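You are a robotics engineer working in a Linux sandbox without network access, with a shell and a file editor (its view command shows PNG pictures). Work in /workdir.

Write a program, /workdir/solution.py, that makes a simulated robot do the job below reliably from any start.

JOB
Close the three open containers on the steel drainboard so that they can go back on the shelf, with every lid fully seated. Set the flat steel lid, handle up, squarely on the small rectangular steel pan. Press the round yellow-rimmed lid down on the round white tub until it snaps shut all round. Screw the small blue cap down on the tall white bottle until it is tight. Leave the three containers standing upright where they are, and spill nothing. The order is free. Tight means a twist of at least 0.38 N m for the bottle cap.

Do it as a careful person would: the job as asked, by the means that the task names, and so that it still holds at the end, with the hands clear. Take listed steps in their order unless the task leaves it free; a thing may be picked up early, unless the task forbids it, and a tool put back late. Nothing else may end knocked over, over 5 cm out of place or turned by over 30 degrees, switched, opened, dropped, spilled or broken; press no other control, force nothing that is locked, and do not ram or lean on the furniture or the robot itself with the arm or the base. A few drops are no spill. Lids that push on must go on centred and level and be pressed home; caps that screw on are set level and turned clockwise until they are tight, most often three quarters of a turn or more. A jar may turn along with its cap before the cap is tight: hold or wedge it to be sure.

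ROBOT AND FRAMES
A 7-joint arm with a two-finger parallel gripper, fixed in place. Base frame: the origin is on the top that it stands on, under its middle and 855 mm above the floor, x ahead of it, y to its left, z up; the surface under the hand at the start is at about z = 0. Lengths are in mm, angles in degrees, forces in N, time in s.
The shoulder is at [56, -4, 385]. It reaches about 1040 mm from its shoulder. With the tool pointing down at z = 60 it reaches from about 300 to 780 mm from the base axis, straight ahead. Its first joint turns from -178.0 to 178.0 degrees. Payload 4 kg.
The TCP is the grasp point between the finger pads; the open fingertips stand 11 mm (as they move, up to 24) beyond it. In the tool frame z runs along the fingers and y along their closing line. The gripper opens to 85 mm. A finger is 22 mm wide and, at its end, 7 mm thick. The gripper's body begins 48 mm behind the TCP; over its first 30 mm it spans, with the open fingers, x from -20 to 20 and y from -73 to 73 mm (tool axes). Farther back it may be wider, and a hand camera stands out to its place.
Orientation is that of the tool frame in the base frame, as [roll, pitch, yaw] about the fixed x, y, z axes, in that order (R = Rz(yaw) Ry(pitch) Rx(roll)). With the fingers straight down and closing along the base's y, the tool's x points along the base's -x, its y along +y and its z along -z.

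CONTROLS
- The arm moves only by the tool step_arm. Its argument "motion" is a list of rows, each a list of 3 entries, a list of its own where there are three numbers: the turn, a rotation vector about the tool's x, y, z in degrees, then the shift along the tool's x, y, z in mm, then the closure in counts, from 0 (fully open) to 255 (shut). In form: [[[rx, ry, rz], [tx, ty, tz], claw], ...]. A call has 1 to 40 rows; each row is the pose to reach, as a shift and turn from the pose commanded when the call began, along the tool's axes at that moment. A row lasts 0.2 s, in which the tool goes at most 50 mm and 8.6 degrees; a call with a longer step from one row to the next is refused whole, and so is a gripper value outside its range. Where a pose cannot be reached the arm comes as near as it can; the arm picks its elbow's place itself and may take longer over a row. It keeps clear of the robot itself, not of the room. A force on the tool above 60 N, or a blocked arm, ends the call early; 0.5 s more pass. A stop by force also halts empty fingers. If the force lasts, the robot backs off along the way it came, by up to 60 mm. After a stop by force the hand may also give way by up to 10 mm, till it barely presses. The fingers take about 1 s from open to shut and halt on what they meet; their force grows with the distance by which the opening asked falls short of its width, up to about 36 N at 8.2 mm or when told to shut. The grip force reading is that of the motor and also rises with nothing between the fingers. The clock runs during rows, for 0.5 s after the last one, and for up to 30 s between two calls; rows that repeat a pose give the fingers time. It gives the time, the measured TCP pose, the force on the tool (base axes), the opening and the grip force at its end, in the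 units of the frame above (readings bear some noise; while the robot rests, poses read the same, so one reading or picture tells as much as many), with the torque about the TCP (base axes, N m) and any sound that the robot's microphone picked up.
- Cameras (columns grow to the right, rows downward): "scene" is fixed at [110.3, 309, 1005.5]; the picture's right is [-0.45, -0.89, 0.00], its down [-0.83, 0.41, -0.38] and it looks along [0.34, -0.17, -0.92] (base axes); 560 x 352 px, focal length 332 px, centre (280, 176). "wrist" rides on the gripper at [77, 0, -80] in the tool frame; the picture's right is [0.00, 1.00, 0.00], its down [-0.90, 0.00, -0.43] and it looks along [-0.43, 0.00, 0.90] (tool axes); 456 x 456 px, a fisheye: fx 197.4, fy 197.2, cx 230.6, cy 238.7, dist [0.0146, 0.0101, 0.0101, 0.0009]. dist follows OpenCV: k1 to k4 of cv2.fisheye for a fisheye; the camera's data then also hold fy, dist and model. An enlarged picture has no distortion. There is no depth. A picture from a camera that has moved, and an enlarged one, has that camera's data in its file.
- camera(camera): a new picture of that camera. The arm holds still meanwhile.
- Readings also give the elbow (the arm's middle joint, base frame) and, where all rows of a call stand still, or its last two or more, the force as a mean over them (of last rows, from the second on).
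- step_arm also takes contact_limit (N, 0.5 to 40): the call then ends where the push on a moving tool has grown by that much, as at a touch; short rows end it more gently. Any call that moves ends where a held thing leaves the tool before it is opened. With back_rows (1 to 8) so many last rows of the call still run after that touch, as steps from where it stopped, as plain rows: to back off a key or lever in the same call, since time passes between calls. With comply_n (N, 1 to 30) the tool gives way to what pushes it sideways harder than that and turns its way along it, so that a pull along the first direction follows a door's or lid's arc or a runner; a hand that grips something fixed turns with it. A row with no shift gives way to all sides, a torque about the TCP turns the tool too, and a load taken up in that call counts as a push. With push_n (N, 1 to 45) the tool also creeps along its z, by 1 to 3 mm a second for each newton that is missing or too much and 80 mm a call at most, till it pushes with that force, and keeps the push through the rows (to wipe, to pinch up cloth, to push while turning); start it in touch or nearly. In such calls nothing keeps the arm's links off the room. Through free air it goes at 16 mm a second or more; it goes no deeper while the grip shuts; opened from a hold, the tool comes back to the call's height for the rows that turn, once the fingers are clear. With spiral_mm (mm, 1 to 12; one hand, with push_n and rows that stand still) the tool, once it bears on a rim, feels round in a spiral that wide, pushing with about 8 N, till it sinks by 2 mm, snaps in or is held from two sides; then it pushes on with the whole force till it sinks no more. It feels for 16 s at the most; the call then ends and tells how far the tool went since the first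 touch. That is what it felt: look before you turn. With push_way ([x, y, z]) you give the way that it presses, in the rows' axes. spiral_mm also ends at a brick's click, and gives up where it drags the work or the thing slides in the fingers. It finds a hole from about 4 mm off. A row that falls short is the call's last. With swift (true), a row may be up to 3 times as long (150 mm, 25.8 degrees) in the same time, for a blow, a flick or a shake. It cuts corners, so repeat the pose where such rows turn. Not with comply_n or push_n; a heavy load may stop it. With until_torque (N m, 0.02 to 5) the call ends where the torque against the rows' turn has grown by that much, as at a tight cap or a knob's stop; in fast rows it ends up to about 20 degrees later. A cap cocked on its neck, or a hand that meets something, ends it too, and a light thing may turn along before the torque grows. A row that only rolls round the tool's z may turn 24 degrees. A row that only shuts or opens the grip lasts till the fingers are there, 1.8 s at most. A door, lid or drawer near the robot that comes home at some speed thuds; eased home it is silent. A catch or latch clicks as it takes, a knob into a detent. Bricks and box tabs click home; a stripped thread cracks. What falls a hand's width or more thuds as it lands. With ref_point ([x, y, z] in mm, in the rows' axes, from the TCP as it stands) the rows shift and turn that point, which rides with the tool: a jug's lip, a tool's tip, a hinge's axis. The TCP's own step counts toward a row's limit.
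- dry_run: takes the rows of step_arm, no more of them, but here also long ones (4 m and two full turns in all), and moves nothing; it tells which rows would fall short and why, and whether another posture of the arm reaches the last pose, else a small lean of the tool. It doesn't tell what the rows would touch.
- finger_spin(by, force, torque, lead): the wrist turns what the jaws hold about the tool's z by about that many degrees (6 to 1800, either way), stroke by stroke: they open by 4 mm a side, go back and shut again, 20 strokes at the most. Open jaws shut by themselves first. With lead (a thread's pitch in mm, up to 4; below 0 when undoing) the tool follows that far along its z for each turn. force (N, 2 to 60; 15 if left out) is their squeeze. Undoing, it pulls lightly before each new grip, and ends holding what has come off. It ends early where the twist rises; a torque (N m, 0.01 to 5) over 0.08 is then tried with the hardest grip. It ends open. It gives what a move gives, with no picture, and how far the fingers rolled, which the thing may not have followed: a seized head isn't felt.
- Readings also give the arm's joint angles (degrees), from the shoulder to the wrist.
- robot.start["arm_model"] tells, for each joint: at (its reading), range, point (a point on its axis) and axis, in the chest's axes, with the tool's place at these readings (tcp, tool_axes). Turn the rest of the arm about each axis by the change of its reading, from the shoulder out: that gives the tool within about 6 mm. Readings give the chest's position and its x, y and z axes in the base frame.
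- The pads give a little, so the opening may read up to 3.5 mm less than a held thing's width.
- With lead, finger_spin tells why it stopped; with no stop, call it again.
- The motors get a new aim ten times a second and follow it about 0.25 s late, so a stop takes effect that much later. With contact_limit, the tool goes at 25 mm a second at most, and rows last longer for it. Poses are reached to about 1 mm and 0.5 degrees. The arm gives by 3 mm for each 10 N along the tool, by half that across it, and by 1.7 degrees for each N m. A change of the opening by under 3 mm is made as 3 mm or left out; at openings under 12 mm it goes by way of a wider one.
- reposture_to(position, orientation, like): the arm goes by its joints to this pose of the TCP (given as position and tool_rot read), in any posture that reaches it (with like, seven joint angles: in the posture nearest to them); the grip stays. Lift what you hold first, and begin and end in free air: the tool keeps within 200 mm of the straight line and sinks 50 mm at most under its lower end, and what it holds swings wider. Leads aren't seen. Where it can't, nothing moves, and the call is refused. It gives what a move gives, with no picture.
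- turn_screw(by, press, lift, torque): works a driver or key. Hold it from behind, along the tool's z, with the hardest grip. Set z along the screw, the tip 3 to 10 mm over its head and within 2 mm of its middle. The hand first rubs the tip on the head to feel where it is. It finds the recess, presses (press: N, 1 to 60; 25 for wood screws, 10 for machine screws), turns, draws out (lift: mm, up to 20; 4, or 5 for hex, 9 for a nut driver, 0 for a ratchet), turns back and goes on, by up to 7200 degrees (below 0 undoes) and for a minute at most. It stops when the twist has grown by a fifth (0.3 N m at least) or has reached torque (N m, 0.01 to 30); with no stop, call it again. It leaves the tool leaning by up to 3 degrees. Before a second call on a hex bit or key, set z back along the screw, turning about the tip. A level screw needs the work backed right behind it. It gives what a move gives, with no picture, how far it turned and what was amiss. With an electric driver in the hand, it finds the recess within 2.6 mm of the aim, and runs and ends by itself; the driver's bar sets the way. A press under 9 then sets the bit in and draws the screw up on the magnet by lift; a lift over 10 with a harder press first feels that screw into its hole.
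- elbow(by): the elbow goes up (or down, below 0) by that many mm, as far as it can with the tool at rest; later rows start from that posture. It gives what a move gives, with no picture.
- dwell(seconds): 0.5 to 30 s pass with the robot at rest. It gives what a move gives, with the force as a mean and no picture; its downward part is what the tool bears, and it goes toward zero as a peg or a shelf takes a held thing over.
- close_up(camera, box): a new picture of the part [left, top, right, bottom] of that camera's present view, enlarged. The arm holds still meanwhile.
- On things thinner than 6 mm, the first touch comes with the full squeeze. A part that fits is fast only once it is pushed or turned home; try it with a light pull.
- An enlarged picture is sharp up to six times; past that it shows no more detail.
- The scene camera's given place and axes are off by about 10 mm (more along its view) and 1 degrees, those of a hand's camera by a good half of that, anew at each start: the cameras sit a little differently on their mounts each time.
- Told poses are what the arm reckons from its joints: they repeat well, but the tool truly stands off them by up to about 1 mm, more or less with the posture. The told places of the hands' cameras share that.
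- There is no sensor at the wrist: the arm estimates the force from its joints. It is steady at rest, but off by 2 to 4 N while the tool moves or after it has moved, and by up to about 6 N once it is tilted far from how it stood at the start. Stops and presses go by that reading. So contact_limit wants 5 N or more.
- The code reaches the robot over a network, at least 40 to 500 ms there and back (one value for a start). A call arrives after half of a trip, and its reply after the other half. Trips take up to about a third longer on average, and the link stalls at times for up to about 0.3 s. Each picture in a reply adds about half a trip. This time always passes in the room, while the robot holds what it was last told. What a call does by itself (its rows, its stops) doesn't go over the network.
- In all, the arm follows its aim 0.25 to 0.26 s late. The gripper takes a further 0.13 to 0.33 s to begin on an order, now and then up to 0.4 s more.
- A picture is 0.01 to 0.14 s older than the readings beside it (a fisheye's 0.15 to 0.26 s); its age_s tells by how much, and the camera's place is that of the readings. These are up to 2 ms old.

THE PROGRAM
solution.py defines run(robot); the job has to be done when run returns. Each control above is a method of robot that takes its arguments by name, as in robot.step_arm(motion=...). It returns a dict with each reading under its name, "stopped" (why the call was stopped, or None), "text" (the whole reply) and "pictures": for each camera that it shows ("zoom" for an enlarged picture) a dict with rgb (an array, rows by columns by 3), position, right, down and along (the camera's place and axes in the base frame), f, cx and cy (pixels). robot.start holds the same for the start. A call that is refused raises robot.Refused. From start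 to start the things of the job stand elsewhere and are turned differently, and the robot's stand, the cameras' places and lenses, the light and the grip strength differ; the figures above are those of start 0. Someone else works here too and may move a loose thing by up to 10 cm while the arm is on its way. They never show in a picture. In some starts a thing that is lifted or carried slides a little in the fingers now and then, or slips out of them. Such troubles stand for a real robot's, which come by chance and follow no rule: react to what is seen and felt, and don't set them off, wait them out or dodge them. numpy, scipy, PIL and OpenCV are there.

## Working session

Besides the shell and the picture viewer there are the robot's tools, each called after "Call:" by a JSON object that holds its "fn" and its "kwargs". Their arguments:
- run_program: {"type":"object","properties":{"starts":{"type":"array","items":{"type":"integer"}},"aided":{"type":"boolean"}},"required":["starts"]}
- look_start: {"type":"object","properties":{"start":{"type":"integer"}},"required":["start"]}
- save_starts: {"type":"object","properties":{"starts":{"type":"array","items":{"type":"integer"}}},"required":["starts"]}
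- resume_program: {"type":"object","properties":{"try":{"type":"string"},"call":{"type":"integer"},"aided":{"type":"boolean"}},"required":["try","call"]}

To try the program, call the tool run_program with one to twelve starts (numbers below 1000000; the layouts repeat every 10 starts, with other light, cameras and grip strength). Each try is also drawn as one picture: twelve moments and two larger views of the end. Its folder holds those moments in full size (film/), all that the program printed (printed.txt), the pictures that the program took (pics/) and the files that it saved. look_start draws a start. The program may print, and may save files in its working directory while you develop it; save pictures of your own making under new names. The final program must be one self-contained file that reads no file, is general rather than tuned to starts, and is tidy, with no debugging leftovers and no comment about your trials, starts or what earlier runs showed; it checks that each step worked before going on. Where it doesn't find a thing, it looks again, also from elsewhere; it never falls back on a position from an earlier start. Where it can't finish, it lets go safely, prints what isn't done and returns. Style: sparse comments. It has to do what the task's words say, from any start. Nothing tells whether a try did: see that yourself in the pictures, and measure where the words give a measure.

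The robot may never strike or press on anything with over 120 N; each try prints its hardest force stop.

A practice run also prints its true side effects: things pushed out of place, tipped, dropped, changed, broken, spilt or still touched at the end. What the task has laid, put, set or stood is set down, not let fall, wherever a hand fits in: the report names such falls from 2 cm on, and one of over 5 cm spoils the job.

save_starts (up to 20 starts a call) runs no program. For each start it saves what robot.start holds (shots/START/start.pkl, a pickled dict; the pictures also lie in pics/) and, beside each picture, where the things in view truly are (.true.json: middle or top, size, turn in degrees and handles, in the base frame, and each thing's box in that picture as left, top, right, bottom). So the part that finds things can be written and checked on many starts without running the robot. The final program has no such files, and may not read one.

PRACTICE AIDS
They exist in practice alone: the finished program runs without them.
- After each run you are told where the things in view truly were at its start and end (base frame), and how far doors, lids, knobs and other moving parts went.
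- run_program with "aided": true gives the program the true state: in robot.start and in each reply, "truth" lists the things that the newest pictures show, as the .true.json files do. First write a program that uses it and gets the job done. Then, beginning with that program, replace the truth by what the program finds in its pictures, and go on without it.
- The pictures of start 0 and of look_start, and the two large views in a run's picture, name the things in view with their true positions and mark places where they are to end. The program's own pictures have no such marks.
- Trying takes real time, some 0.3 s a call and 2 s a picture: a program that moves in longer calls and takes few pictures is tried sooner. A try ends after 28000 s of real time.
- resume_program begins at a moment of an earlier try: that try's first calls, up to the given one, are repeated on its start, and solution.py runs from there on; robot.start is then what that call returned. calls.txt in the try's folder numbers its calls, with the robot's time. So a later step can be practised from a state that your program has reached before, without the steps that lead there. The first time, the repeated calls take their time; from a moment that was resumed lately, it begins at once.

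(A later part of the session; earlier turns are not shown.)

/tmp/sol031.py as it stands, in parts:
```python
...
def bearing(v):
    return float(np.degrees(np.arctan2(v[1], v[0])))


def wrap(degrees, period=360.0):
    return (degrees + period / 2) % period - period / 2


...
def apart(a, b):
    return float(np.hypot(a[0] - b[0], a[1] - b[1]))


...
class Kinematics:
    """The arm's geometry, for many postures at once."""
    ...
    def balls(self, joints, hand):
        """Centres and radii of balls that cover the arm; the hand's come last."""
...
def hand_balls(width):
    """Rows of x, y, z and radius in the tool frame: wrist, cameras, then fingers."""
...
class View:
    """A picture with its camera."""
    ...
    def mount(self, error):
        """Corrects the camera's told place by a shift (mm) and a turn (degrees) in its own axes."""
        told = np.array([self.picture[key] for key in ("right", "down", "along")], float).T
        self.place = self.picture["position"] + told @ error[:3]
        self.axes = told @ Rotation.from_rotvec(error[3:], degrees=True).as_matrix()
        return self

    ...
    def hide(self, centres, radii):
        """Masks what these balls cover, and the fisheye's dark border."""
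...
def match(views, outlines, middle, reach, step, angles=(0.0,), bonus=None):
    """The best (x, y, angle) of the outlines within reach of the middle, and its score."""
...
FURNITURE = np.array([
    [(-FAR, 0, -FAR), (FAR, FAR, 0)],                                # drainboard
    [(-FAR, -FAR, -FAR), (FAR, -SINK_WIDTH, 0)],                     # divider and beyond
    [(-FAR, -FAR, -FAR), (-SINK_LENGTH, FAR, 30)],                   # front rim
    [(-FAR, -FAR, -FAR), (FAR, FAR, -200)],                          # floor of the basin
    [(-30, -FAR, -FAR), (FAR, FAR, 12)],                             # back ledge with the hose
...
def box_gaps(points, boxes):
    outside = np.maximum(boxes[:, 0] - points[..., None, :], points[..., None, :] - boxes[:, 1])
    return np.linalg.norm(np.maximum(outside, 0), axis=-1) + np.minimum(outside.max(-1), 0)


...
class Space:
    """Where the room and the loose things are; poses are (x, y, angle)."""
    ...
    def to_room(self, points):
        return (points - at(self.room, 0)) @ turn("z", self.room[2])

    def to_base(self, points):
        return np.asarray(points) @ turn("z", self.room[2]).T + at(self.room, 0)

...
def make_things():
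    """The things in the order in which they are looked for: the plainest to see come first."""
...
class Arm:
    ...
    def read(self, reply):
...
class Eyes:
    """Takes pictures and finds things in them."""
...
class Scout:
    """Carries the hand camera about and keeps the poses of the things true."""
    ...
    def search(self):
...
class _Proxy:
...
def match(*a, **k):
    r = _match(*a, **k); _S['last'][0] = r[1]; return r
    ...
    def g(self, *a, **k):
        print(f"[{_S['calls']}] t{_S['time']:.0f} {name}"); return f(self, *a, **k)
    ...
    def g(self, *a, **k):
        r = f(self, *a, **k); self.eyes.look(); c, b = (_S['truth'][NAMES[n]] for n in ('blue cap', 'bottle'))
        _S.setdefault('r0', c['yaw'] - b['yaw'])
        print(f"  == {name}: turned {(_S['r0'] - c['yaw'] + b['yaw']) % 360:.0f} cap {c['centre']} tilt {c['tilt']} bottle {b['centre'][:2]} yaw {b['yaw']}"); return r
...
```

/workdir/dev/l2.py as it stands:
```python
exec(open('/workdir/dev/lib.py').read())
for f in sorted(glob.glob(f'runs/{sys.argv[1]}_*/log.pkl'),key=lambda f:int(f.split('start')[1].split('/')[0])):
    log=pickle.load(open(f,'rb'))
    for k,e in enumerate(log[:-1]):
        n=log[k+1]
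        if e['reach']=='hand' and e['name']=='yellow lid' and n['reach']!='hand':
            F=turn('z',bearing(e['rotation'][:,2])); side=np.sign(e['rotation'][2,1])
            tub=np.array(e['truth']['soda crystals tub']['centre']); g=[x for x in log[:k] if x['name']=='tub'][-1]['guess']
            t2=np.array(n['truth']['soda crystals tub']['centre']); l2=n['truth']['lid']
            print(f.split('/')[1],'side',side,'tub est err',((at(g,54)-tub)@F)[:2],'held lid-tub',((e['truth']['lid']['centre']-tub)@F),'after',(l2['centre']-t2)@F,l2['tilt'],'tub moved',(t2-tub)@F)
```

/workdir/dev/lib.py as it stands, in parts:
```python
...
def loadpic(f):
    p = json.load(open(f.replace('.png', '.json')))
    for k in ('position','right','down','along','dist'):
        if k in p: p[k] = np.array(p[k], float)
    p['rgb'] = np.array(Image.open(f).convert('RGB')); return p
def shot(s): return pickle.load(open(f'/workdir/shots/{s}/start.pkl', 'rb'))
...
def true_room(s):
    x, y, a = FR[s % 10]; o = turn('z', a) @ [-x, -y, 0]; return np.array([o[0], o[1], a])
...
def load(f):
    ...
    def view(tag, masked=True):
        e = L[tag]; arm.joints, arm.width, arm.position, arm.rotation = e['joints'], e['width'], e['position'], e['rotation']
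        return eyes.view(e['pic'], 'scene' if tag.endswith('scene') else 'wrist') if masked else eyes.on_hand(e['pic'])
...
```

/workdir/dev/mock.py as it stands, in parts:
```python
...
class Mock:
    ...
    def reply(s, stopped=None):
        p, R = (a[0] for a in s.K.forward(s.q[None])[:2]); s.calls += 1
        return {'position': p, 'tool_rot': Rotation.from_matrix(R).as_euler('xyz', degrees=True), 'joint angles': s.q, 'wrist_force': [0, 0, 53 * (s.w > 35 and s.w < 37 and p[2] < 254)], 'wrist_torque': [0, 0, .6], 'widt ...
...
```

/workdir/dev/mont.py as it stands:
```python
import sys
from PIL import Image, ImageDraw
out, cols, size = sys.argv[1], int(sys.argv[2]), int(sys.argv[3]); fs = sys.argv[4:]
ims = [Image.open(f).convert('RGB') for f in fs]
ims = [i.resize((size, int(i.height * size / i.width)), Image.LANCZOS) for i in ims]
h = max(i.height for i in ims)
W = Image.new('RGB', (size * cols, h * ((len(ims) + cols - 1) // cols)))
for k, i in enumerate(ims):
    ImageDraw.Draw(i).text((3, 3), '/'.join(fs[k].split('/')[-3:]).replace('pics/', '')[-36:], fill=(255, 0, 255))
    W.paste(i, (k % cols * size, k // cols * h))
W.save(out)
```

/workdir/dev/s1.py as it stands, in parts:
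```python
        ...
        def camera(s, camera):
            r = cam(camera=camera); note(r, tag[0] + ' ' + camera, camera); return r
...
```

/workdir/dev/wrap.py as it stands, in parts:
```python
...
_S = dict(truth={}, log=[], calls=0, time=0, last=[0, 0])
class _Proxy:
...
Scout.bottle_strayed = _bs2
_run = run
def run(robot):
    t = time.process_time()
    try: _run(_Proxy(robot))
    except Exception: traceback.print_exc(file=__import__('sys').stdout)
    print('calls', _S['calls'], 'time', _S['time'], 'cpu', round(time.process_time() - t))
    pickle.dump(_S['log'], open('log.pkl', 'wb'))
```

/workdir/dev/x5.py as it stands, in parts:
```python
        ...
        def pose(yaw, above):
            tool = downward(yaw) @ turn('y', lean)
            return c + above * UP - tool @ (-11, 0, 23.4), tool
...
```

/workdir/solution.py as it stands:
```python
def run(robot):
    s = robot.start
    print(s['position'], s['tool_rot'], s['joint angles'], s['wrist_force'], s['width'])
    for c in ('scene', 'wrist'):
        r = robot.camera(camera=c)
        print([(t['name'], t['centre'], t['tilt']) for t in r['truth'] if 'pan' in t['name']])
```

View /tmp/m.png

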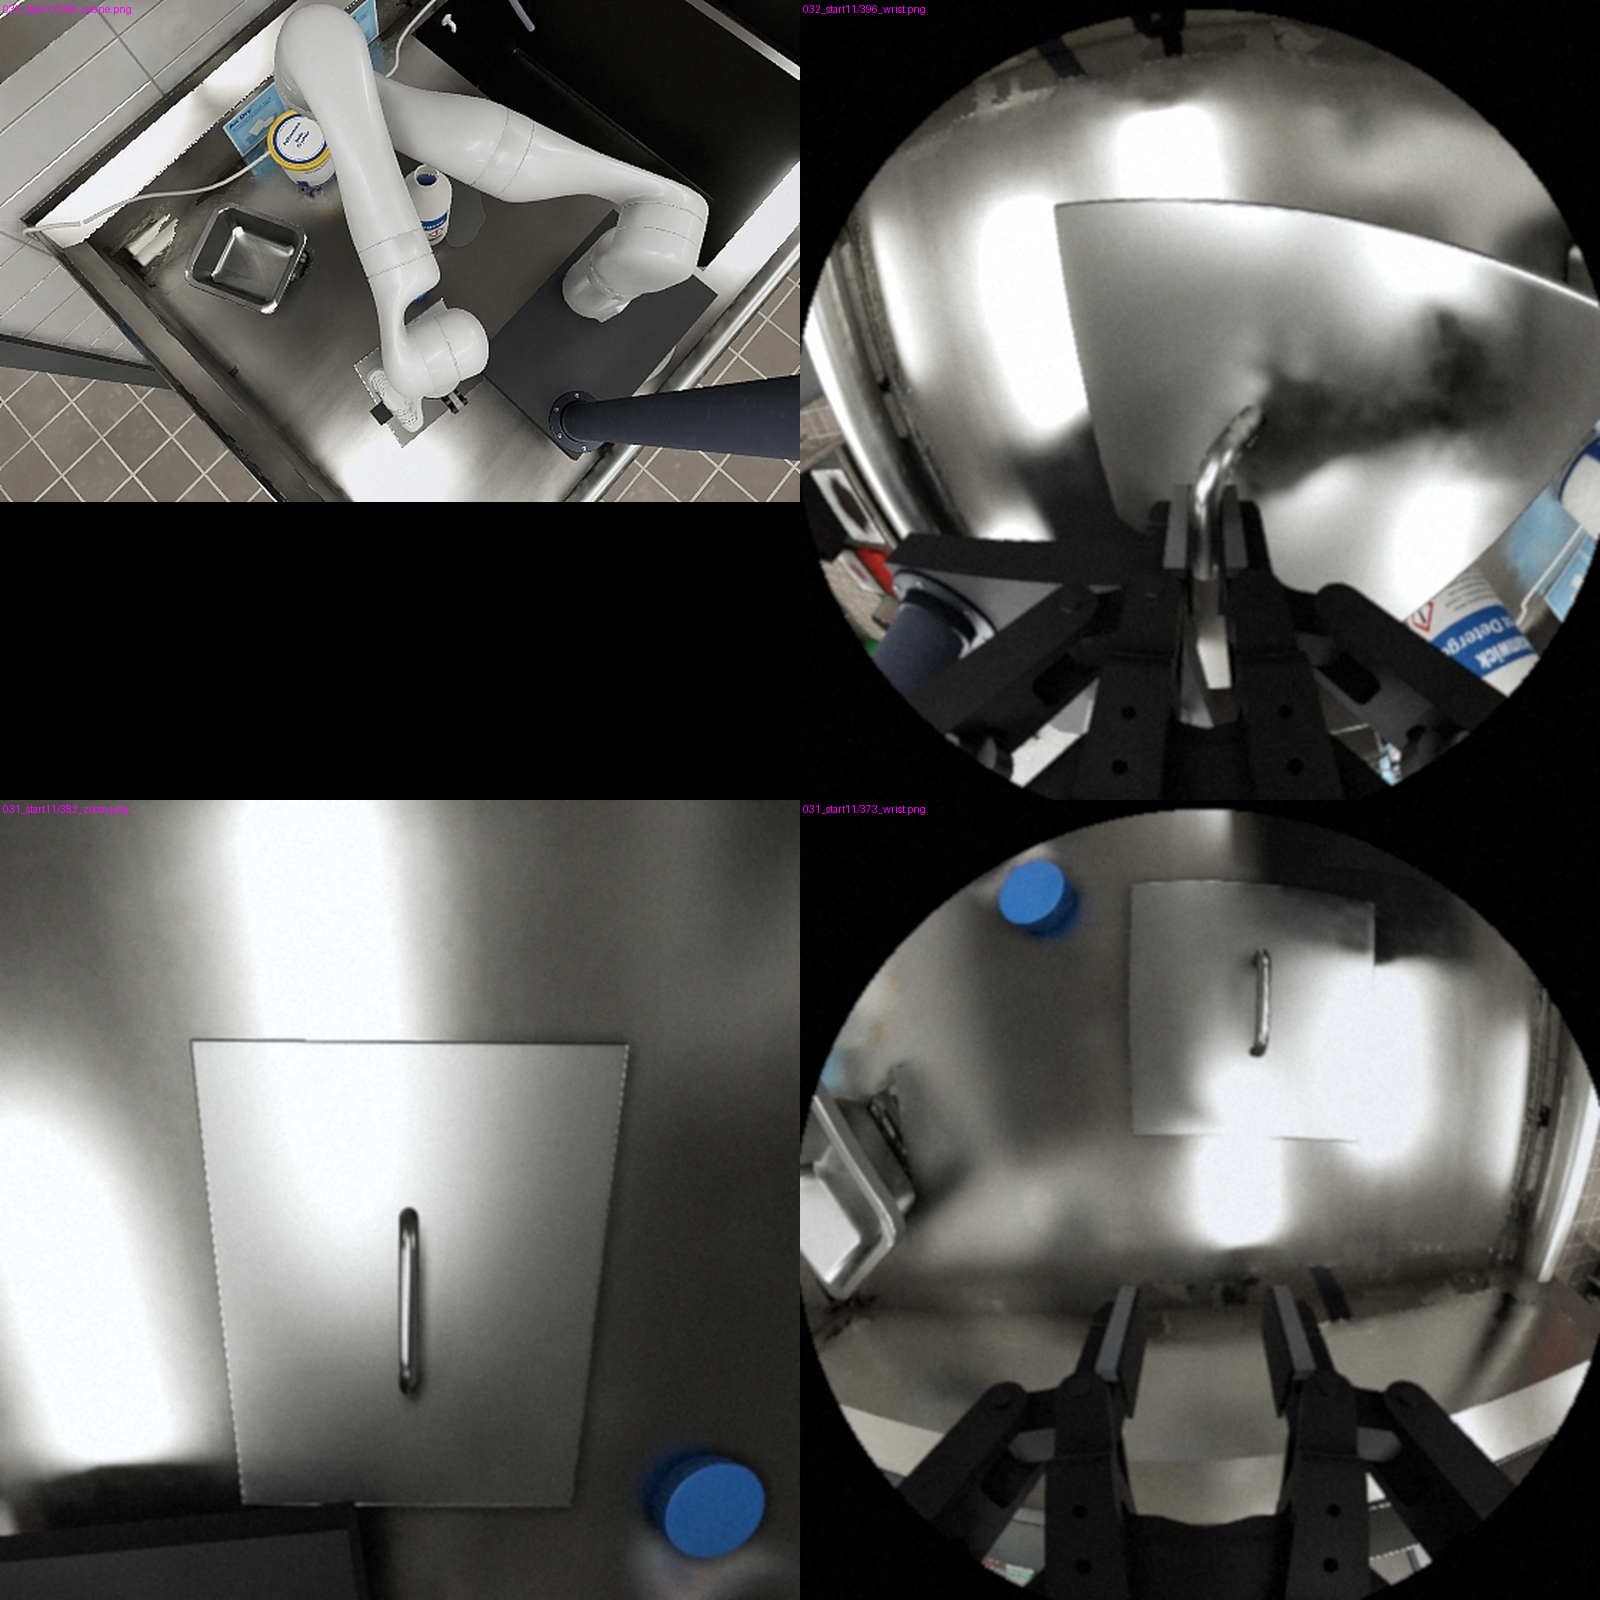

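```bash
cd /workdir; cp /tmp/sol031.py solution.py
cat > /tmp/a.py <<'E'
exec(open('/workdir/dev/lib.py').read())
for s in (6,1):
    log=pickle.load(open(f'runs/031_start{s}/log.pkl','rb'))
    for e in (log[0],log[-1]):
        print(s,{k:(v['centre'],v['yaw'],v['tilt']) for k,v in e['truth'].items() if k in ('lid','bottle cap','pot detergent bottle','soda crystals tub','sixth size steel pan','steel pan lid')})
E
python /tmp/a.py; grep -v " ok sc" runs/031_start1/printed.txt | cut -c1-200 | head -70
```

```text
6 {'steel pan lid': ([121.0, 349.0, 18.0], 54.0, 0), 'sixth size steel pan': ([543.0, 432.0, 33.0], -29.0, 0), 'soda crystals tub': ([394.0, 219.0, 54.0], -178.0, 0), 'pot detergent bottle': ([544.0, 170.0, 119.0], 141.0, 0), 'bottle cap': ([280.0, 230.0, 9.0], -90.0, 0), 'lid': ([400.0, 50.0, 5.0], -90.0, 0)}
6 {'steel pan lid': ([543.0, 432.0, 83.0], -28.0, 0), 'sixth size steel pan': ([543.0, 432.0, 33.0], -29.0, 0), 'soda crystals tub': ([394.0, 219.0, 54.0], -178.0, 0), 'pot detergent bottle': ([544.0, 170.0, 119.0], 141.0, 0), 'bottle cap': ([280.0, 230.0, 9.0], -90.0, 0), 'lid': ([397.0, 216.0, 111.0], -60.0, 4)}
1 {'steel pan lid': ([184.0, 315.0, 18.0], -96.0, 0), 'sixth size steel pan': ([520.0, 347.0, 33.0], 23.0, 0), 'soda crystals tub': ([597.0, 137.0, 54.0], 22.0, 0), 'pot detergent bottle': ([346.0, 81.0, 119.0], -157.0, 0), 'bottle cap': ([280.0, 180.0, 9.0], -90.0, 0), 'lid': ([400.0, -108.0, 5.0], -90.0, 0)}
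1 {'steel pan lid': ([522.0, 347.0, 83.0], -157.0, 0), 'sixth size steel pan': ([520.0, 347.0, 33.0], 23.0, 0), 'soda crystals tub': ([597.0, 137.0, 54.0], 22.0, 0), 'pot detergent bottle': ([342.0, 80.0, 119.0], -167.0, 0), 'bottle cap': ([342.0, 80.0, 232.0], -7.0, 0), 'lid': ([516.0, -17.0, 5.0], 31.0, 180)}
[0] t0 survey
[44] t79 calibrate
[76] t138 slide_lid_over_edge
  bottle strayed?
[119] t209 pinch_lid
[137] t246 lay_lid
  [144] in hand yellow lid: shift [-2.3  3.2  0. ] tilt 12 true 12 err [-2.4  2.7  0.8] w 9.6
  [146] in hand yellow lid: shift [-2.7  3.4  0.2] tilt 11 true 11 err [-3.2  2.5  1.8] w 9.6
[152] t274 press_lid
  [161] t289 sight yellow lid r30 FAIL sc 0.08 sh 0.16 err [ 77.2 147.8  -0. ] z 5.0 tilt 180 cam 251
  [162] t289 sight yellow lid r115 FAIL sc 0.12 sh 0.13 err [103.   75.8  -0. ] z 5.0 tilt 180 cam 251
  [167] t298 sight yellow lid r30 FAIL sc 0.08 sh 0.19 err [ 80.2 147.2  -0. ] z 5.0 tilt 180 cam 312
  [168] t298 sight yellow lid r115 FAIL sc 0.11 sh 0.12 err [140.3  74.1  -0. ] z 5.0 tilt 180 cam 312
Trouble: the yellow lid is not where it was seen
[168] t298 survey
[212] t374 slide_lid_over_edge
Trouble: no room for the arm
[215] t380 survey
[263] t462 slide_lid_over_edge
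Trouble: no room for the arm
[266] t468 survey
  [270] reposture_to [] the arm was blocked; the commanded pose is now the measured one [333.6, 76.9, 407.1] 0.0
Trouble: the arm was stopped: the arm was blocked; the commanded pose is now the measured one
[270] t476 survey
[319] t563 slide_lid_over_edge
Trouble: no room for the arm
[323] t572 survey
[366] t648 slide_lid_over_edge
Trouble: no room for the arm
[370] t657 survey
[419] t757 take_plate
[440] t794 set_plate
plate [ 2.4  0.2 -0.1]
[458] t822 take_cap
  [466] t837 sight blue cap r30 FAIL sc 0.13 sh 0.15 err [ 312.1 -173.2    0. ] z 9.0 tilt 0 cam 128
  [467] t837 sight blue cap r115 FAIL sc 0.33 sh 0.36 err [ 307.3 -101.3    0. ] z 9.0 tilt 0 cam 128
  [475] t857 sight blue cap r30 FAIL sc 0.12 sh 0.13 err [ 313.5 -176.7    0. ] z 9.0 tilt 0 cam 288
  [476] t857 sight blue cap r115 FAIL sc 0.18 sh 0.19 err [ 276.1 -131.8   -0. ] z 9.0 tilt 0 cam 288
Trouble: the blue cap is not where it was seen
[477] t860 survey
[519] t928 take_cap
[537] t956 set_cap
  [543] in hand blue cap: shift [-2.9 -0.7 -3. ] tilt 1 true 1 err [-0.5 -0.8 -1.5] w 44.5
set True [-0.5 -0.3  1.7]
  == set_cap: turned 0 cap [343.0, 79.0, 235.0] tilt 0 bottle [343.0, 79.0] yaw -156.0
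[550] t975 run_cap_down
stroke [ 0.4  0.  -0.9] [0.1 0.  0.1] 44.5
stroke [ 1.4  0.6 -0.9] [ 0.1 -0.2  0.2] 44.7
  == run_cap_down: turned 246 cap [342.0, 80.0, 232.0] tilt 0 bottle [342.0, 80.0] yaw -167.0
[578] t1023 tighten_cap
flat touch True [0.4 0.  0.7] [ 0.3 -2.2  3. ]
  push [ 1.   0.9 25.5]
  push [ 2.2  2.7 48.3]
  push [ 1.9 -0.8 51.6]
swung [ 0.5  1.9 52.5] 37.2 None
  == tighten_cap: turned 259 cap [342.0, 83.0, 232.0] tilt 0 bottle [342.0, 83.0] yaw 171.0
Not closed: the tub.
calls 599 time 1057.7 cpu 88
```

```bash
cd /workdir; cat dev/mock.py; python dev/l2.py 031
```

```text
# kinematic mock: python dev/mock.py first last  (seed>=10 moves one thing)
exec(open('/workdir/dev/lib.py').read())
import io, contextlib, traceback
KEY = {'blue cap': 'cap', 'yellow lid': 'lid', 'bottle': 'bottle', 'tub': 'tub', 'pan': 'pan', 'steel lid': 'plate'}
LAY = {}
for f in DATA:
    s = int(f.split('start')[1].split('/')[0])
    if s % 10 not in LAY and s != 19: LAY[s % 10] = [e for e in pickle.load(open(f, 'rb'))['log'] if e['tag'] == 'survey5 wrist'][0]['truth']
class Mock:
    class Refused(Exception): pass
    def __init__(s, seed):
        s.start = shot(seed % 40); s.K = Kinematics(s.start); s.q = np.array(s.start['joint angles']); s.w = 85.; s.calls = 0; s.short = 0
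        s.T = {k: np.array(v, float) for k, v in LAY[seed % 10].items()}; s.moved = None; s.hold = None
        sp = Space([]); sp.room = true_room(seed); rng = np.random.default_rng(seed)
        R = dict(cap=23, lid=59, bottle=42, tub=56, pan=100, plate=100)
        while seed >= 10:
            k = rng.choice(list(R)); p = s.T[k] + np.r_[heading(rng.uniform(0, 360))[:2] * rng.uniform(40, 100), 0]; x, y, _ = sp.to_room(at(p, 0))
            if x < 10 - R[k] and R[k] < y < 726 - R[k] and x > -690 + R[k] and box_gaps(at(p, 20), STAND[None])[0] > R[k] and all(apart(p, s.T[m]) > R[k] + R[m] for m in R if m != k):
                s.T[k] = p; s.moved = k; break
    def reply(s, stopped=None):
        p, R = (a[0] for a in s.K.forward(s.q[None])[:2]); s.calls += 1
        return {'position': p, 'tool_rot': Rotation.from_matrix(R).as_euler('xyz', degrees=True), 'joint angles': s.q, 'wrist_force': [0, 0, 53 * (s.w > 35 and s.w < 37 and p[2] < 254)], 'wrist_torque': [0, 0, .6], 'width': s.w, 'stopped': stopped, 'text': 'heard: snap'}
    def reposture_to(s, position, orientation, like): s.q = np.array(like); s.watch(); return s.reply()
    def watch(s):
        a = s.worker.arm
        if a.space.surveyed:
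            c, r, _ = s.K.balls(s.q[None], hand_balls(s.w)); g = min(post_gaps(c[0], [(*s.T['bottle'][:2], 40, 185)]).min(1) - r); s.gap = min(getattr(s, 'gap', 999), g if s.worker.cap in a.space.things and not s.worker.cap.on else 999)
    def step_arm(s, motion, **k):
        p, R = (a[0] for a in s.K.forward(s.q[None])[:2])
        if k.get('contact_limit') == 5:
            motion = motion[:-7]
        for rv, t, claw in motion:
            if 'ref_point' in k: t = k['ref_point'] - Rotation.from_rotvec(rv, degrees=True).apply(k['ref_point'])
            q, ok = s.K.inverse(s.q[None], (p + R @ t)[None], (R @ Rotation.from_rotvec(rv, degrees=True).as_matrix())[None], 6); s.q = q[0]; s.watch()
            if not ok[0]: s.short += 1; break
        if claw == 255 and 240 < p[2] < 255 and s.worker.cap.on: s.hold = 44.5
        s.w = max(85 * (1 - claw / 255), s.hold or 0)
        if s.w > (s.hold or 0): s.hold = None
        if k.get('push_n') == 18: s.T['lid'][:2] += .68 * (R @ motion[-1][1])[:2]
        return s.reply('touch' if k.get('contact_limit') == 5 or 'until_torque' in k else None)
def trial(seed):
    robot = Mock(seed)
    def truth(t): return robot.T[KEY[t.name]] * (1, 1, t.square) if not t.on else t.on.pose.copy()
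    Eyes.find_room = lambda self, v: setattr(self.space, 'room', true_room(seed)); Eyes.refine_room = lambda *a: 0
    Eyes.view = Eyes.look = lambda *a: 0
    def search(self):
        for t in self.space.things[::-1]: t.pose = truth(t)
        self.space.surveyed = True
    Scout.search = search; Scout.calibrate = lambda self, lid: setattr(self, 'calibrated', True)
    Eyes.in_hand = lambda self, t, b, a, p: (b, a)
    Scout.sight = lambda self, t, *a: truth(t); Scout.bottle_strayed = lambda *a: False
    def grip(self, thing, width, *a, **k): robot.hold = width; return GRIP(self, thing, width, *a, **k)
    Worker.grip = grip
    w = robot.worker = Worker(robot); t0 = time.time(); out = []
    for job in (w.close_tub, w.close_pan, w.close_bottle):
        try:
            w.clear_hand()
            if not w.space.surveyed: w.scout.survey()
            with contextlib.redirect_stdout(io.StringIO()): job()
        except Trouble as e:
            out.append(f"{e} @ {[f.name for f in traceback.extract_tb(e.__traceback__)][1:]}"); w.held and w.hand_over()
    print(seed, robot.moved, 'calls', robot.calls, 'short', robot.short, 'bottle gap', round(robot.gap), 'cpu', round(time.time() - t0), out, flush=True)
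GRIP = Worker.grip
for seed in (range(int(sys.argv[1]), int(sys.argv[2])) if len(sys.argv) == 3 else map(int, sys.argv[2:])): trial(seed)
031_start0 side -1.0 tub est err [-0.26 -0.2 ] held lid-tub [ -2.  -2. 107.] after [-5.   -1.99 56.  ] 5 tub moved [0. 0. 0.]
031_start1 side -1.0 tub est err [ 0.16 -0.31] held lid-tub [ -1.62  -3.22 108.  ] after [-173.91   -5.83  -49.  ] 180 tub moved [0. 0. 0.]
031_start2 side -1.0 tub est err [-0.  -0.8] held lid-tub [ -0.    -1.41 107.  ] after [-2.12 -0.71 56.  ] 4 tub moved [0. 0. 0.]
031_start3 side -1.0 tub est err [-1.2   0.09] held lid-tub [ -2.64  -1.74 103.  ] after [-15.27  -0.96  56.  ] 6 tub moved [0. 0. 0.]
031_start4 side -1.0 tub est err [-0.25  0.21] held lid-tub [ -1.42  -2.45 106.  ] after [-3.87 -1.03 56.  ] 5 tub moved [0. 0. 0.]
031_start5 side 1.0 tub est err [0.02 0.54] held lid-tub [ -0.5    0.87 107.  ] after [-0.99  1.74 56.  ] 4 tub moved [0. 0. 0.]
031_start6 side -1.0 tub est err [-0.43 -0.36] held lid-tub [ -2.99  -3.01 108.  ] after [-2.99 -3.01 57.  ] 4 tub moved [0. 0. 0.]
031_start7 side -1.0 tub est err [ 0.53 -0.66] held lid-tub [ -0.7   -1.23 106.  ] after [-4.57 -2.27 56.  ] 5 tub moved [0. 0. 0.]
031_start8 side -1.0 tub est err [ 0.19 -0.44] held lid-tub [ -0.26  -0.97 104.  ] after [-1.48 -1.67 56.  ] 3 tub moved [0. 0. 0.]
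031_start9 side -1.0 tub est err [ 0.48 -0.09] held lid-tub [ -1.     0.01 107.  ] after [-4.    0.02 56.  ] 5 tub moved [0. 0. 0.]
031_start11 side -1.0 tub est err [-0.98 -0.78] held lid-tub [ -0.36  -1.37 107.  ] after [-3.83 -3.37 56.  ] 5 tub moved [0. 0. 0.]
031_start18 side -1.0 tub est err [-0.01 -0.23] held lid-tub [  0.  -1. 107.] after [-5. -2. 56.] 5 tub moved [0. 0. 0.]
```

```bash
cd /workdir; cat > solution.py <<'E'
def run(robot):
    s = robot.start
    print(s['position'], s['tool_rot'], s['joint angles'], s['wrist_force'], s['width'], s['elbow'], s['text'][:300])
    robot.camera(camera='scene')
E
sed -n 262,274p runs/031_start1/calls.txt
```

```text
262 462.2 s step_arm
263 462.4 s close_up
264 464.1 s step_arm
265 466.8 s step_arm
266 467.9 s step_arm
267 469.2 s step_arm
268 472.3 s reposture_to
269 474.2 s reposture_to
270 476.4 s reposture_to
271 480.6 s step_arm
272 483.3 s reposture_to
273 485.2 s reposture_to
274 487.2 s reposture_to
```

Call:
{"fn": "resume_program", "kwargs": {"try": "031_start1", "call": 270, "aided": true}}

```text
start 1: the program ran to its end; ended at 477 s after 1 calls; force stops 0; side effects: none; picture: runs/033_start1/film.png
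truly, at the start (base frame, mm): steel pan lid middle [184.0, 315.0, 18.0], turned -96.0 degrees; sixth size steel pan middle [520.0, 347.0, 33.0], turned 23.0 degrees; soda crystals tub middle [597.0, 137.0, 54.0], turned 22.0 degrees; pot detergent bottle middle [346.0, 81.0, 119.0], turned -157.0 degrees
truly, at the end (base frame, mm): steel pan lid middle [184.0, 315.0, 18.0], turned -96.0 degrees; sixth size steel pan middle [520.0, 347.0, 33.0], turned 23.0 degrees; soda crystals tub middle [597.0, 137.0, 54.0], turned 22.0 degrees; pot detergent bottle middle [346.0, 81.0, 119.0], turned -157.0 degrees; bottle cap middle [280.0, 180.0, 9.0], turned -90.0 degrees
truly, parts that move: left swing spout turns from -70 (shut) to 70 (open) degrees: -38 at the start, -38 to -38 on the way, -38 at the end; left mixer hot tap turns from 0 (shut) to 120 (open) degrees: 0 at the start, 0 to 0 on the way, 0 at the end; left mixer cold tap turns from 0 (shut) to 120 (open) degrees: 0 at the start, 0 to 0 on the way, 0 at the end
[333.6, 76.7, 406.7] [163.0, -3.4, -78.6] [-112.4, -24.7, -103.6, 95.9, -14.6, 93.4, -67.3] [0.7, 1.6, 1.9] 0.0 [117.0, 172.0, 765.2] time: 476.4
position: [333.6, 76.7, 406.7]
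tool_rot: [163.0, -3.4, -78.6]
wrist_force: [0.7, 1.6, 1.9]
wrist_torque: [-0.2, 0.1, 0.07]
width: 0.0
grasp_force: 22.9
joint angles: [-112.4, -24.7, -103.6, 95.9, -14.6, 93.4, -67.3]
elbow: [117.0, 172.0, 765.2]
the forearm leant on something, up to 55 N
```

Call:
{"fn": "resume_program", "kwargs": {"try": "031_start1", "call": 269, "aided": true}}

```text
start 1: the program ran to its end; ended at 475 s after 1 calls; force stops 0; side effects: none; picture: runs/034_start1/film.png
truly, at the start (base frame, mm): steel pan lid middle [184.0, 315.0, 18.0], turned -96.0 degrees; sixth size steel pan middle [520.0, 347.0, 33.0], turned 23.0 degrees; soda crystals tub middle [597.0, 137.0, 54.0], turned 22.0 degrees; pot detergent bottle middle [346.0, 81.0, 119.0], turned -157.0 degrees
truly, at the end (base frame, mm): steel pan lid middle [184.0, 315.0, 18.0], turned -96.0 degrees; sixth size steel pan middle [520.0, 347.0, 33.0], turned 23.0 degrees; soda crystals tub middle [597.0, 137.0, 54.0], turned 22.0 degrees; pot detergent bottle middle [346.0, 81.0, 119.0], turned -157.0 degrees; bottle cap middle [280.0, 180.0, 9.0], turned -90.0 degrees
truly, parts that move: left swing spout turns from -70 (shut) to 70 (open) degrees: -38 at the start, -38 to -38 on the way, -38 at the end; left mixer hot tap turns from 0 (shut) to 120 (open) degrees: 0 at the start, 0 to 0 on the way, 0 at the end; left mixer cold tap turns from 0 (shut) to 120 (open) degrees: 0 at the start, 0 to 0 on the way, 0 at the end
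[286.3, 153.8, 365.1] [141.8, -16.2, -61.3] [-107.7, -39.7, -120.7, 90.0, -9.1, 102.7, -75.4] [1.1, 0.5, 1.7] 0.0 [129.0, 265.0, 705.2] time: 474.2
position: [286.3, 153.8, 365.1]
tool_rot: [141.8, -16.2, -61.3]
wrist_force: [1.1, 0.5, 1.7]
wrist_torque: [0.23, -0.01, -0.2]
width: 0.0
grasp_force: 22.9
joint angles: [-107.7, -39.7, -120.7, 90.0, -9.1, 102.7, -75.4]
elbow: [129.0, 265.0, 705.2]
chest position: [-0.1, 0.1, 384.8]
ches
```

```bash
cd /workdir; cp /tmp/sol031.py solution.py; cat > /tmp/a.py <<'E'
exec(open('/workdir/dev/lib.py').read())
K=Kinematics(shot(1)); sp=Space([]); sp.room=true_room(1); sp.surveyed=False
a=np.array([-107.7, -39.7, -120.7, 90.0, -9.1, 102.7, -75.4]); b=np.array([-112.4, -24.7, -103.6, 95.9, -14.6, 93.4, -67.3])
for q in (a,b,b+(b-a)*.5):
    c,r,_=K.balls(q[None],hand_balls(0)); g=box_gaps(sp.to_room(c),FURNITURE)[0]-r[:,None]
    i=np.unravel_index(g.argmin(),g.shape); print(q,g.min(),i,c[0,i[0]]); print(c[0,6:17].round(0).tolist())
E
python /tmp/a.py; ls runs/033_start1/pics | tail -2
```

```text
[-107.7  -39.7 -120.7   90.    -9.1  102.7  -75.4] 72.3384353369998 (np.int64(12), np.int64(9)) [421.89 305.28 599.01]
[[129.0, 265.0, 705.0], [178.0, 271.0, 687.0], [226.0, 278.0, 670.0], [275.0, 285.0, 652.0], [324.0, 292.0, 634.0], [373.0, 299.0, 617.0], [422.0, 305.0, 599.0], [396.0, 276.0, 554.0], [370.0, 247.0, 509.0], [345.0, 220.0, 467.0], [326.0, 198.0, 433.0]]
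[-112.4  -24.7 -103.6   95.9  -14.6   93.4  -67.3] -22.205336934108633 (np.int64(12), np.int64(9)) [418.95 112.23 701.85]
[[117.0, 173.0, 765.0], [167.0, 163.0, 754.0], [218.0, 153.0, 744.0], [268.0, 143.0, 733.0], [318.0, 132.0, 723.0], [369.0, 122.0, 712.0], [419.0, 112.0, 702.0], [402.0, 106.0, 645.0], [386.0, 99.0, 588.0], [371.0, 93.0, 535.0], [358.0, 88.0, 492.0]]
[-114.75  -17.2   -95.05   98.85  -17.35   88.75  -63.25] -1.4153469380257206 (np.int64(12), np.int64(9)) [391.42  10.77 728.78]
[[103.0, 124.0, 785.0], [151.0, 105.0, 776.0], [199.0, 86.0, 766.0], [247.0, 67.0, 757.0], [295.0, 48.0, 747.0], [343.0, 30.0, 738.0], [391.0, 11.0, 729.0], [383.0, 14.0, 670.0], [375.0, 18.0, 611.0], [367.0, 21.0, 556.0], [361.0, 24.0, 512.0]]
315_scene.json
315_scene.png
```

```bash
cd /workdir; python - <<'E'
import glob,json
fs=sorted(glob.glob('runs/031_start1/pics/*_wrist.png')); print([f.split('/')[-1][:3] for f in fs][:40])
E
python dev/mont.py /tmp/m.png 3 530 $(ls runs/031_start1/pics/*_wrist.png | sed -n 10,15p)
```

```text
['000', '012', '021', '027', '042', '049', '057', '105', '196', '202', '211', '215', '223', '235', '240', '244', '268', '272', '277', '288', '292', '298', '324', '329', '336', '348', '353', '358', '381', '387', '392', '402', '406', '409', '434', '439', '445', '457', '461', '468']
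```

View /tmp/m.png

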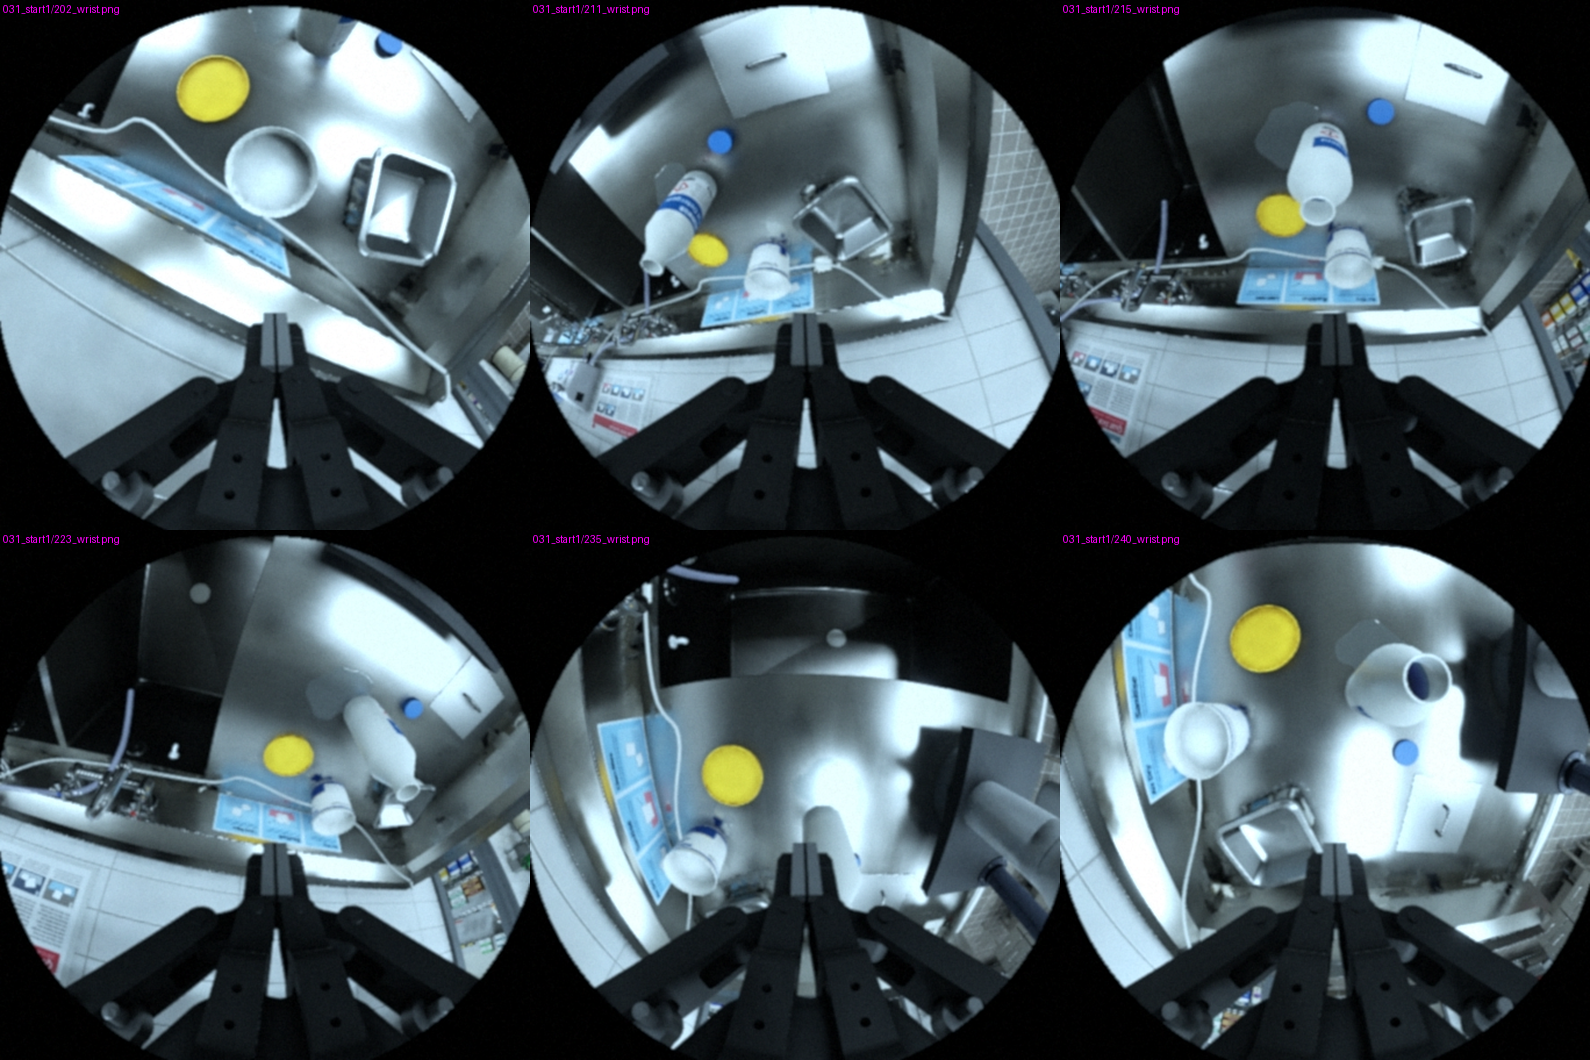

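```bash
cd /workdir; python - <<'E'
s=open('dev/wrap.py').read()
s=s[:s.index('_run = run')]+'''_run = run
def run(robot):
    import sys, contextlib
    t = time.process_time()
    with open('trace.txt', 'w') as f, contextlib.redirect_stdout(f):
        try: _run(_Proxy(robot))
        except Exception: traceback.print_exc(file=f)
        print('calls', _S['calls'], 'time', _S['time'], 'cpu', round(time.process_time() - t))
    lines = open('trace.txt').read().splitlines()
    print(' | '.join([l[9:60] for l in lines if l.startswith('Trouble')][:6] + lines[-2:]))
    pickle.dump(_S['log'], open('log.pkl', 'wb'))
'''
open('dev/wrap.py','w').write(s)
s=open('dev/mock.py').read()
s=s.replace("    def reply(s, stopped=None):","        for k, v in eval(__import__('os').environ.get('PUT', '{}')).items(): s.T[k][:2] = v\n    def reply(s, stopped=None):")
open('dev/mock.py','w').write(s)
E
PUT="dict(lid=(516,-17))" python dev/mock.py 1 2
```

```text
1 None calls 222 short 0 bottle gap 37 cpu 27 []
```

```bash
cd /workdir; cat > /tmp/a.py <<'E'
exec(open('/workdir/dev/lib.py').read())
log=pickle.load(open('runs/031_start1/log.pkl','rb')); err=log[-1]['error']
st=shot(1)
class R: start=st
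things=make_things(); sp=Space(things); sp.room=true_room(1); arm=Arm(R,sp); eyes=Eyes(R,arm); sc=Scout(arm,eyes,things[-1])
for ids in (('211','215','223','235','240','244'),('268','272','277','288','292','298')):
    sc.views=[]
    for i in ids:
        p=loadpic(f'runs/031_start1/pics/{i}_wrist.png'); v=View(p).mount(err)
        told=np.array([p[k] for k in('right','down','along')]).T; loc=np.array([eyes.axes[k] for k in('right','down','along')]).T
        Rt=told@loc.T; pos=p['position']-Rt@eyes.offset; h=hand_balls(0)
        sc.views.append(v.hide(pos+h[:,:3]@Rt.T,h[:,3]+6).hide(STAND_BALLS[:,:3],STAND_BALLS[:,3]))
    sc.search(); print([(t.name,t.pose.round(0)) for t in things])
    for t in things[:2]:
        for foot in (0,101.5 if t is things[0] else 224.5):
            print(t.name,foot,match(sc.views,[replace(o,z=o.z+foot) for o in t.rough],sp.to_base(BOARD_MIDDLE),BOARD_REACH,5))
    print(match(sc.views,things[0].rough[:1],sp.to_base(BOARD_MIDDLE),BOARD_REACH,5))
E
python /tmp/a.py
```

```text
[('yellow lid', array([263., 184.,   0.])), ('blue cap', array([598., -21.,   0.])), ('tub', array([593., 139.,   0.])), ('pan', array([518., 344.,  24.])), ('steel lid', array([188., 319.,  84.])), ('bottle', array([343.,  79.,   0.]))]
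yellow lid 0 (array([678., -36.,   0.]), np.float64(0.10979297359515167))
yellow lid 101.5 (array([678., 149.,   0.]), np.float64(0.09276995234372754))
blue cap 0 (array([278., 184.,   0.]), np.float64(0.7807349898468996))
blue cap 224.5 (array([503.,  64.,   0.]), np.float64(0.3216159815634439))
(array([513., -16.,   0.]), np.float64(0.812222783292895))
[('yellow lid', array([263., 184.,   0.])), ('blue cap', array([598., -31.,   0.])), ('tub', array([593., 139.,   0.])), ('pan', array([518., 349.,  24.])), ('steel lid', array([188., 319.,  84.])), ('bottle', array([343.,  79.,   0.]))]
yellow lid 0 (array([678., -36.,   0.]), np.float64(0.10599095603337455))
yellow lid 101.5 (array([678., 149.,   0.]), np.float64(0.10347155290795665))
blue cap 0 (array([278., 184.,   0.]), np.float64(0.7827451782766256))
blue cap 224.5 (array([503.,  64.,   0.]), np.float64(0.3298609084407208))
(array([513., -16.,   0.]), np.float64(0.8080589277076339))
```

```bash
cd /workdir; cat > /tmp/a.py <<'E'
exec(open('/workdir/dev/lib.py').read())
import re
for f in sorted(glob.glob('runs/031_*/log.pkl'),key=lambda f:int(f.split('start')[1].split('/')[0])):
    log=pickle.load(open(f,'rb')); txt=open(f.replace('log.pkl','printed.txt')).read()
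    stops=[int(m) for m in re.findall(r'\[(\d+)\] step_arm \[\] stopped in row \d+: the force',txt)]
    L=[e for e in log if e['name']=='yellow lid' and e['reach']!='hand']
    for e,n in zip(L,L[1:]):
        if e['reach']==12 and e['position'][2]<60:
            a,b=(np.array(x['truth']['lid']['centre']) for x in (e,n)); way=a-e['position']; way[2]=0
            back=np.linalg.norm(way); stroke=(back-8)*10
            print(f.split('/')[1],e['call'],'rel yaw',round(wrap(bearing(way)-bearing(e['rotation'][:,0]))),'stroke~',round(stroke),'moved',round(apart(a,b)),'from',a[:2],'STOP' if any(e['call']<s<n['call'] for s in stops) else '')
E
python /tmp/a.py
```

```text
031_start0 85 rel yaw 119 stroke~ 149 moved 77 from [400.  19.] STOP
031_start0 101 rel yaw 133 stroke~ 83 moved 69 from [402. -58.] 
031_start1 95 rel yaw 89 stroke~ 89 moved 75 from [ 400. -108.] 
031_start1 111 rel yaw -78 stroke~ 8 moved 14 from [ 401. -183.] 
031_start2 92 rel yaw 150 stroke~ 149 moved 135 from [400.  29.] 
031_start2 110 rel yaw 149 stroke~ 37 moved 24 from [ 401. -106.] 
031_start3 75 rel yaw 49 stroke~ 117 moved 112 from [437. -20.] 
031_start4 75 rel yaw 136 stroke~ 145 moved 42 from [400.   9.] STOP
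031_start4 95 rel yaw 120 stroke~ 111 moved 15 from [401. -33.] STOP
031_start4 114 rel yaw 104 stroke~ 103 moved 80 from [402. -48.] 
031_start5 81 rel yaw 142 stroke~ 147 moved 132 from [400.  22.] 
031_start5 99 rel yaw 148 stroke~ 41 moved 21 from [ 414. -109.] 
031_start5 191 rel yaw 47 stroke~ 155 moved 139 from [420. 193.] 
031_start5 212 rel yaw 47 stroke~ 145 moved 131 from [420.  54.] 
031_start5 243 rel yaw 65 stroke~ 68 moved 57 from [419. -77.] 
031_start5 259 rel yaw -123 stroke~ 6 moved 11 from [ 419. -134.] 
031_start6 78 rel yaw 139 stroke~ 148 moved 33 from [400.  50.] STOP
031_start6 98 rel yaw 152 stroke~ 145 moved 47 from [404.  17.] STOP
031_start6 115 rel yaw 165 stroke~ 106 moved 98 from [409. -30.] 
031_start7 72 rel yaw 102 stroke~ 117 moved 109 from [393. -20.] 
031_start8 89 rel yaw 101 stroke~ 122 moved 117 from [ 265. -293.] 
031_start9 88 rel yaw 167 stroke~ 154 moved 138 from [ 224. -271.] 
031_start11 94 rel yaw 68 stroke~ 87 moved 80 from [ 400. -108.] 
031_start11 111 rel yaw -107 stroke~ 23 moved 13 from [ 373. -183.] 
031_start18 93 rel yaw 102 stroke~ 139 moved 126 from [ 265. -293.] 
```

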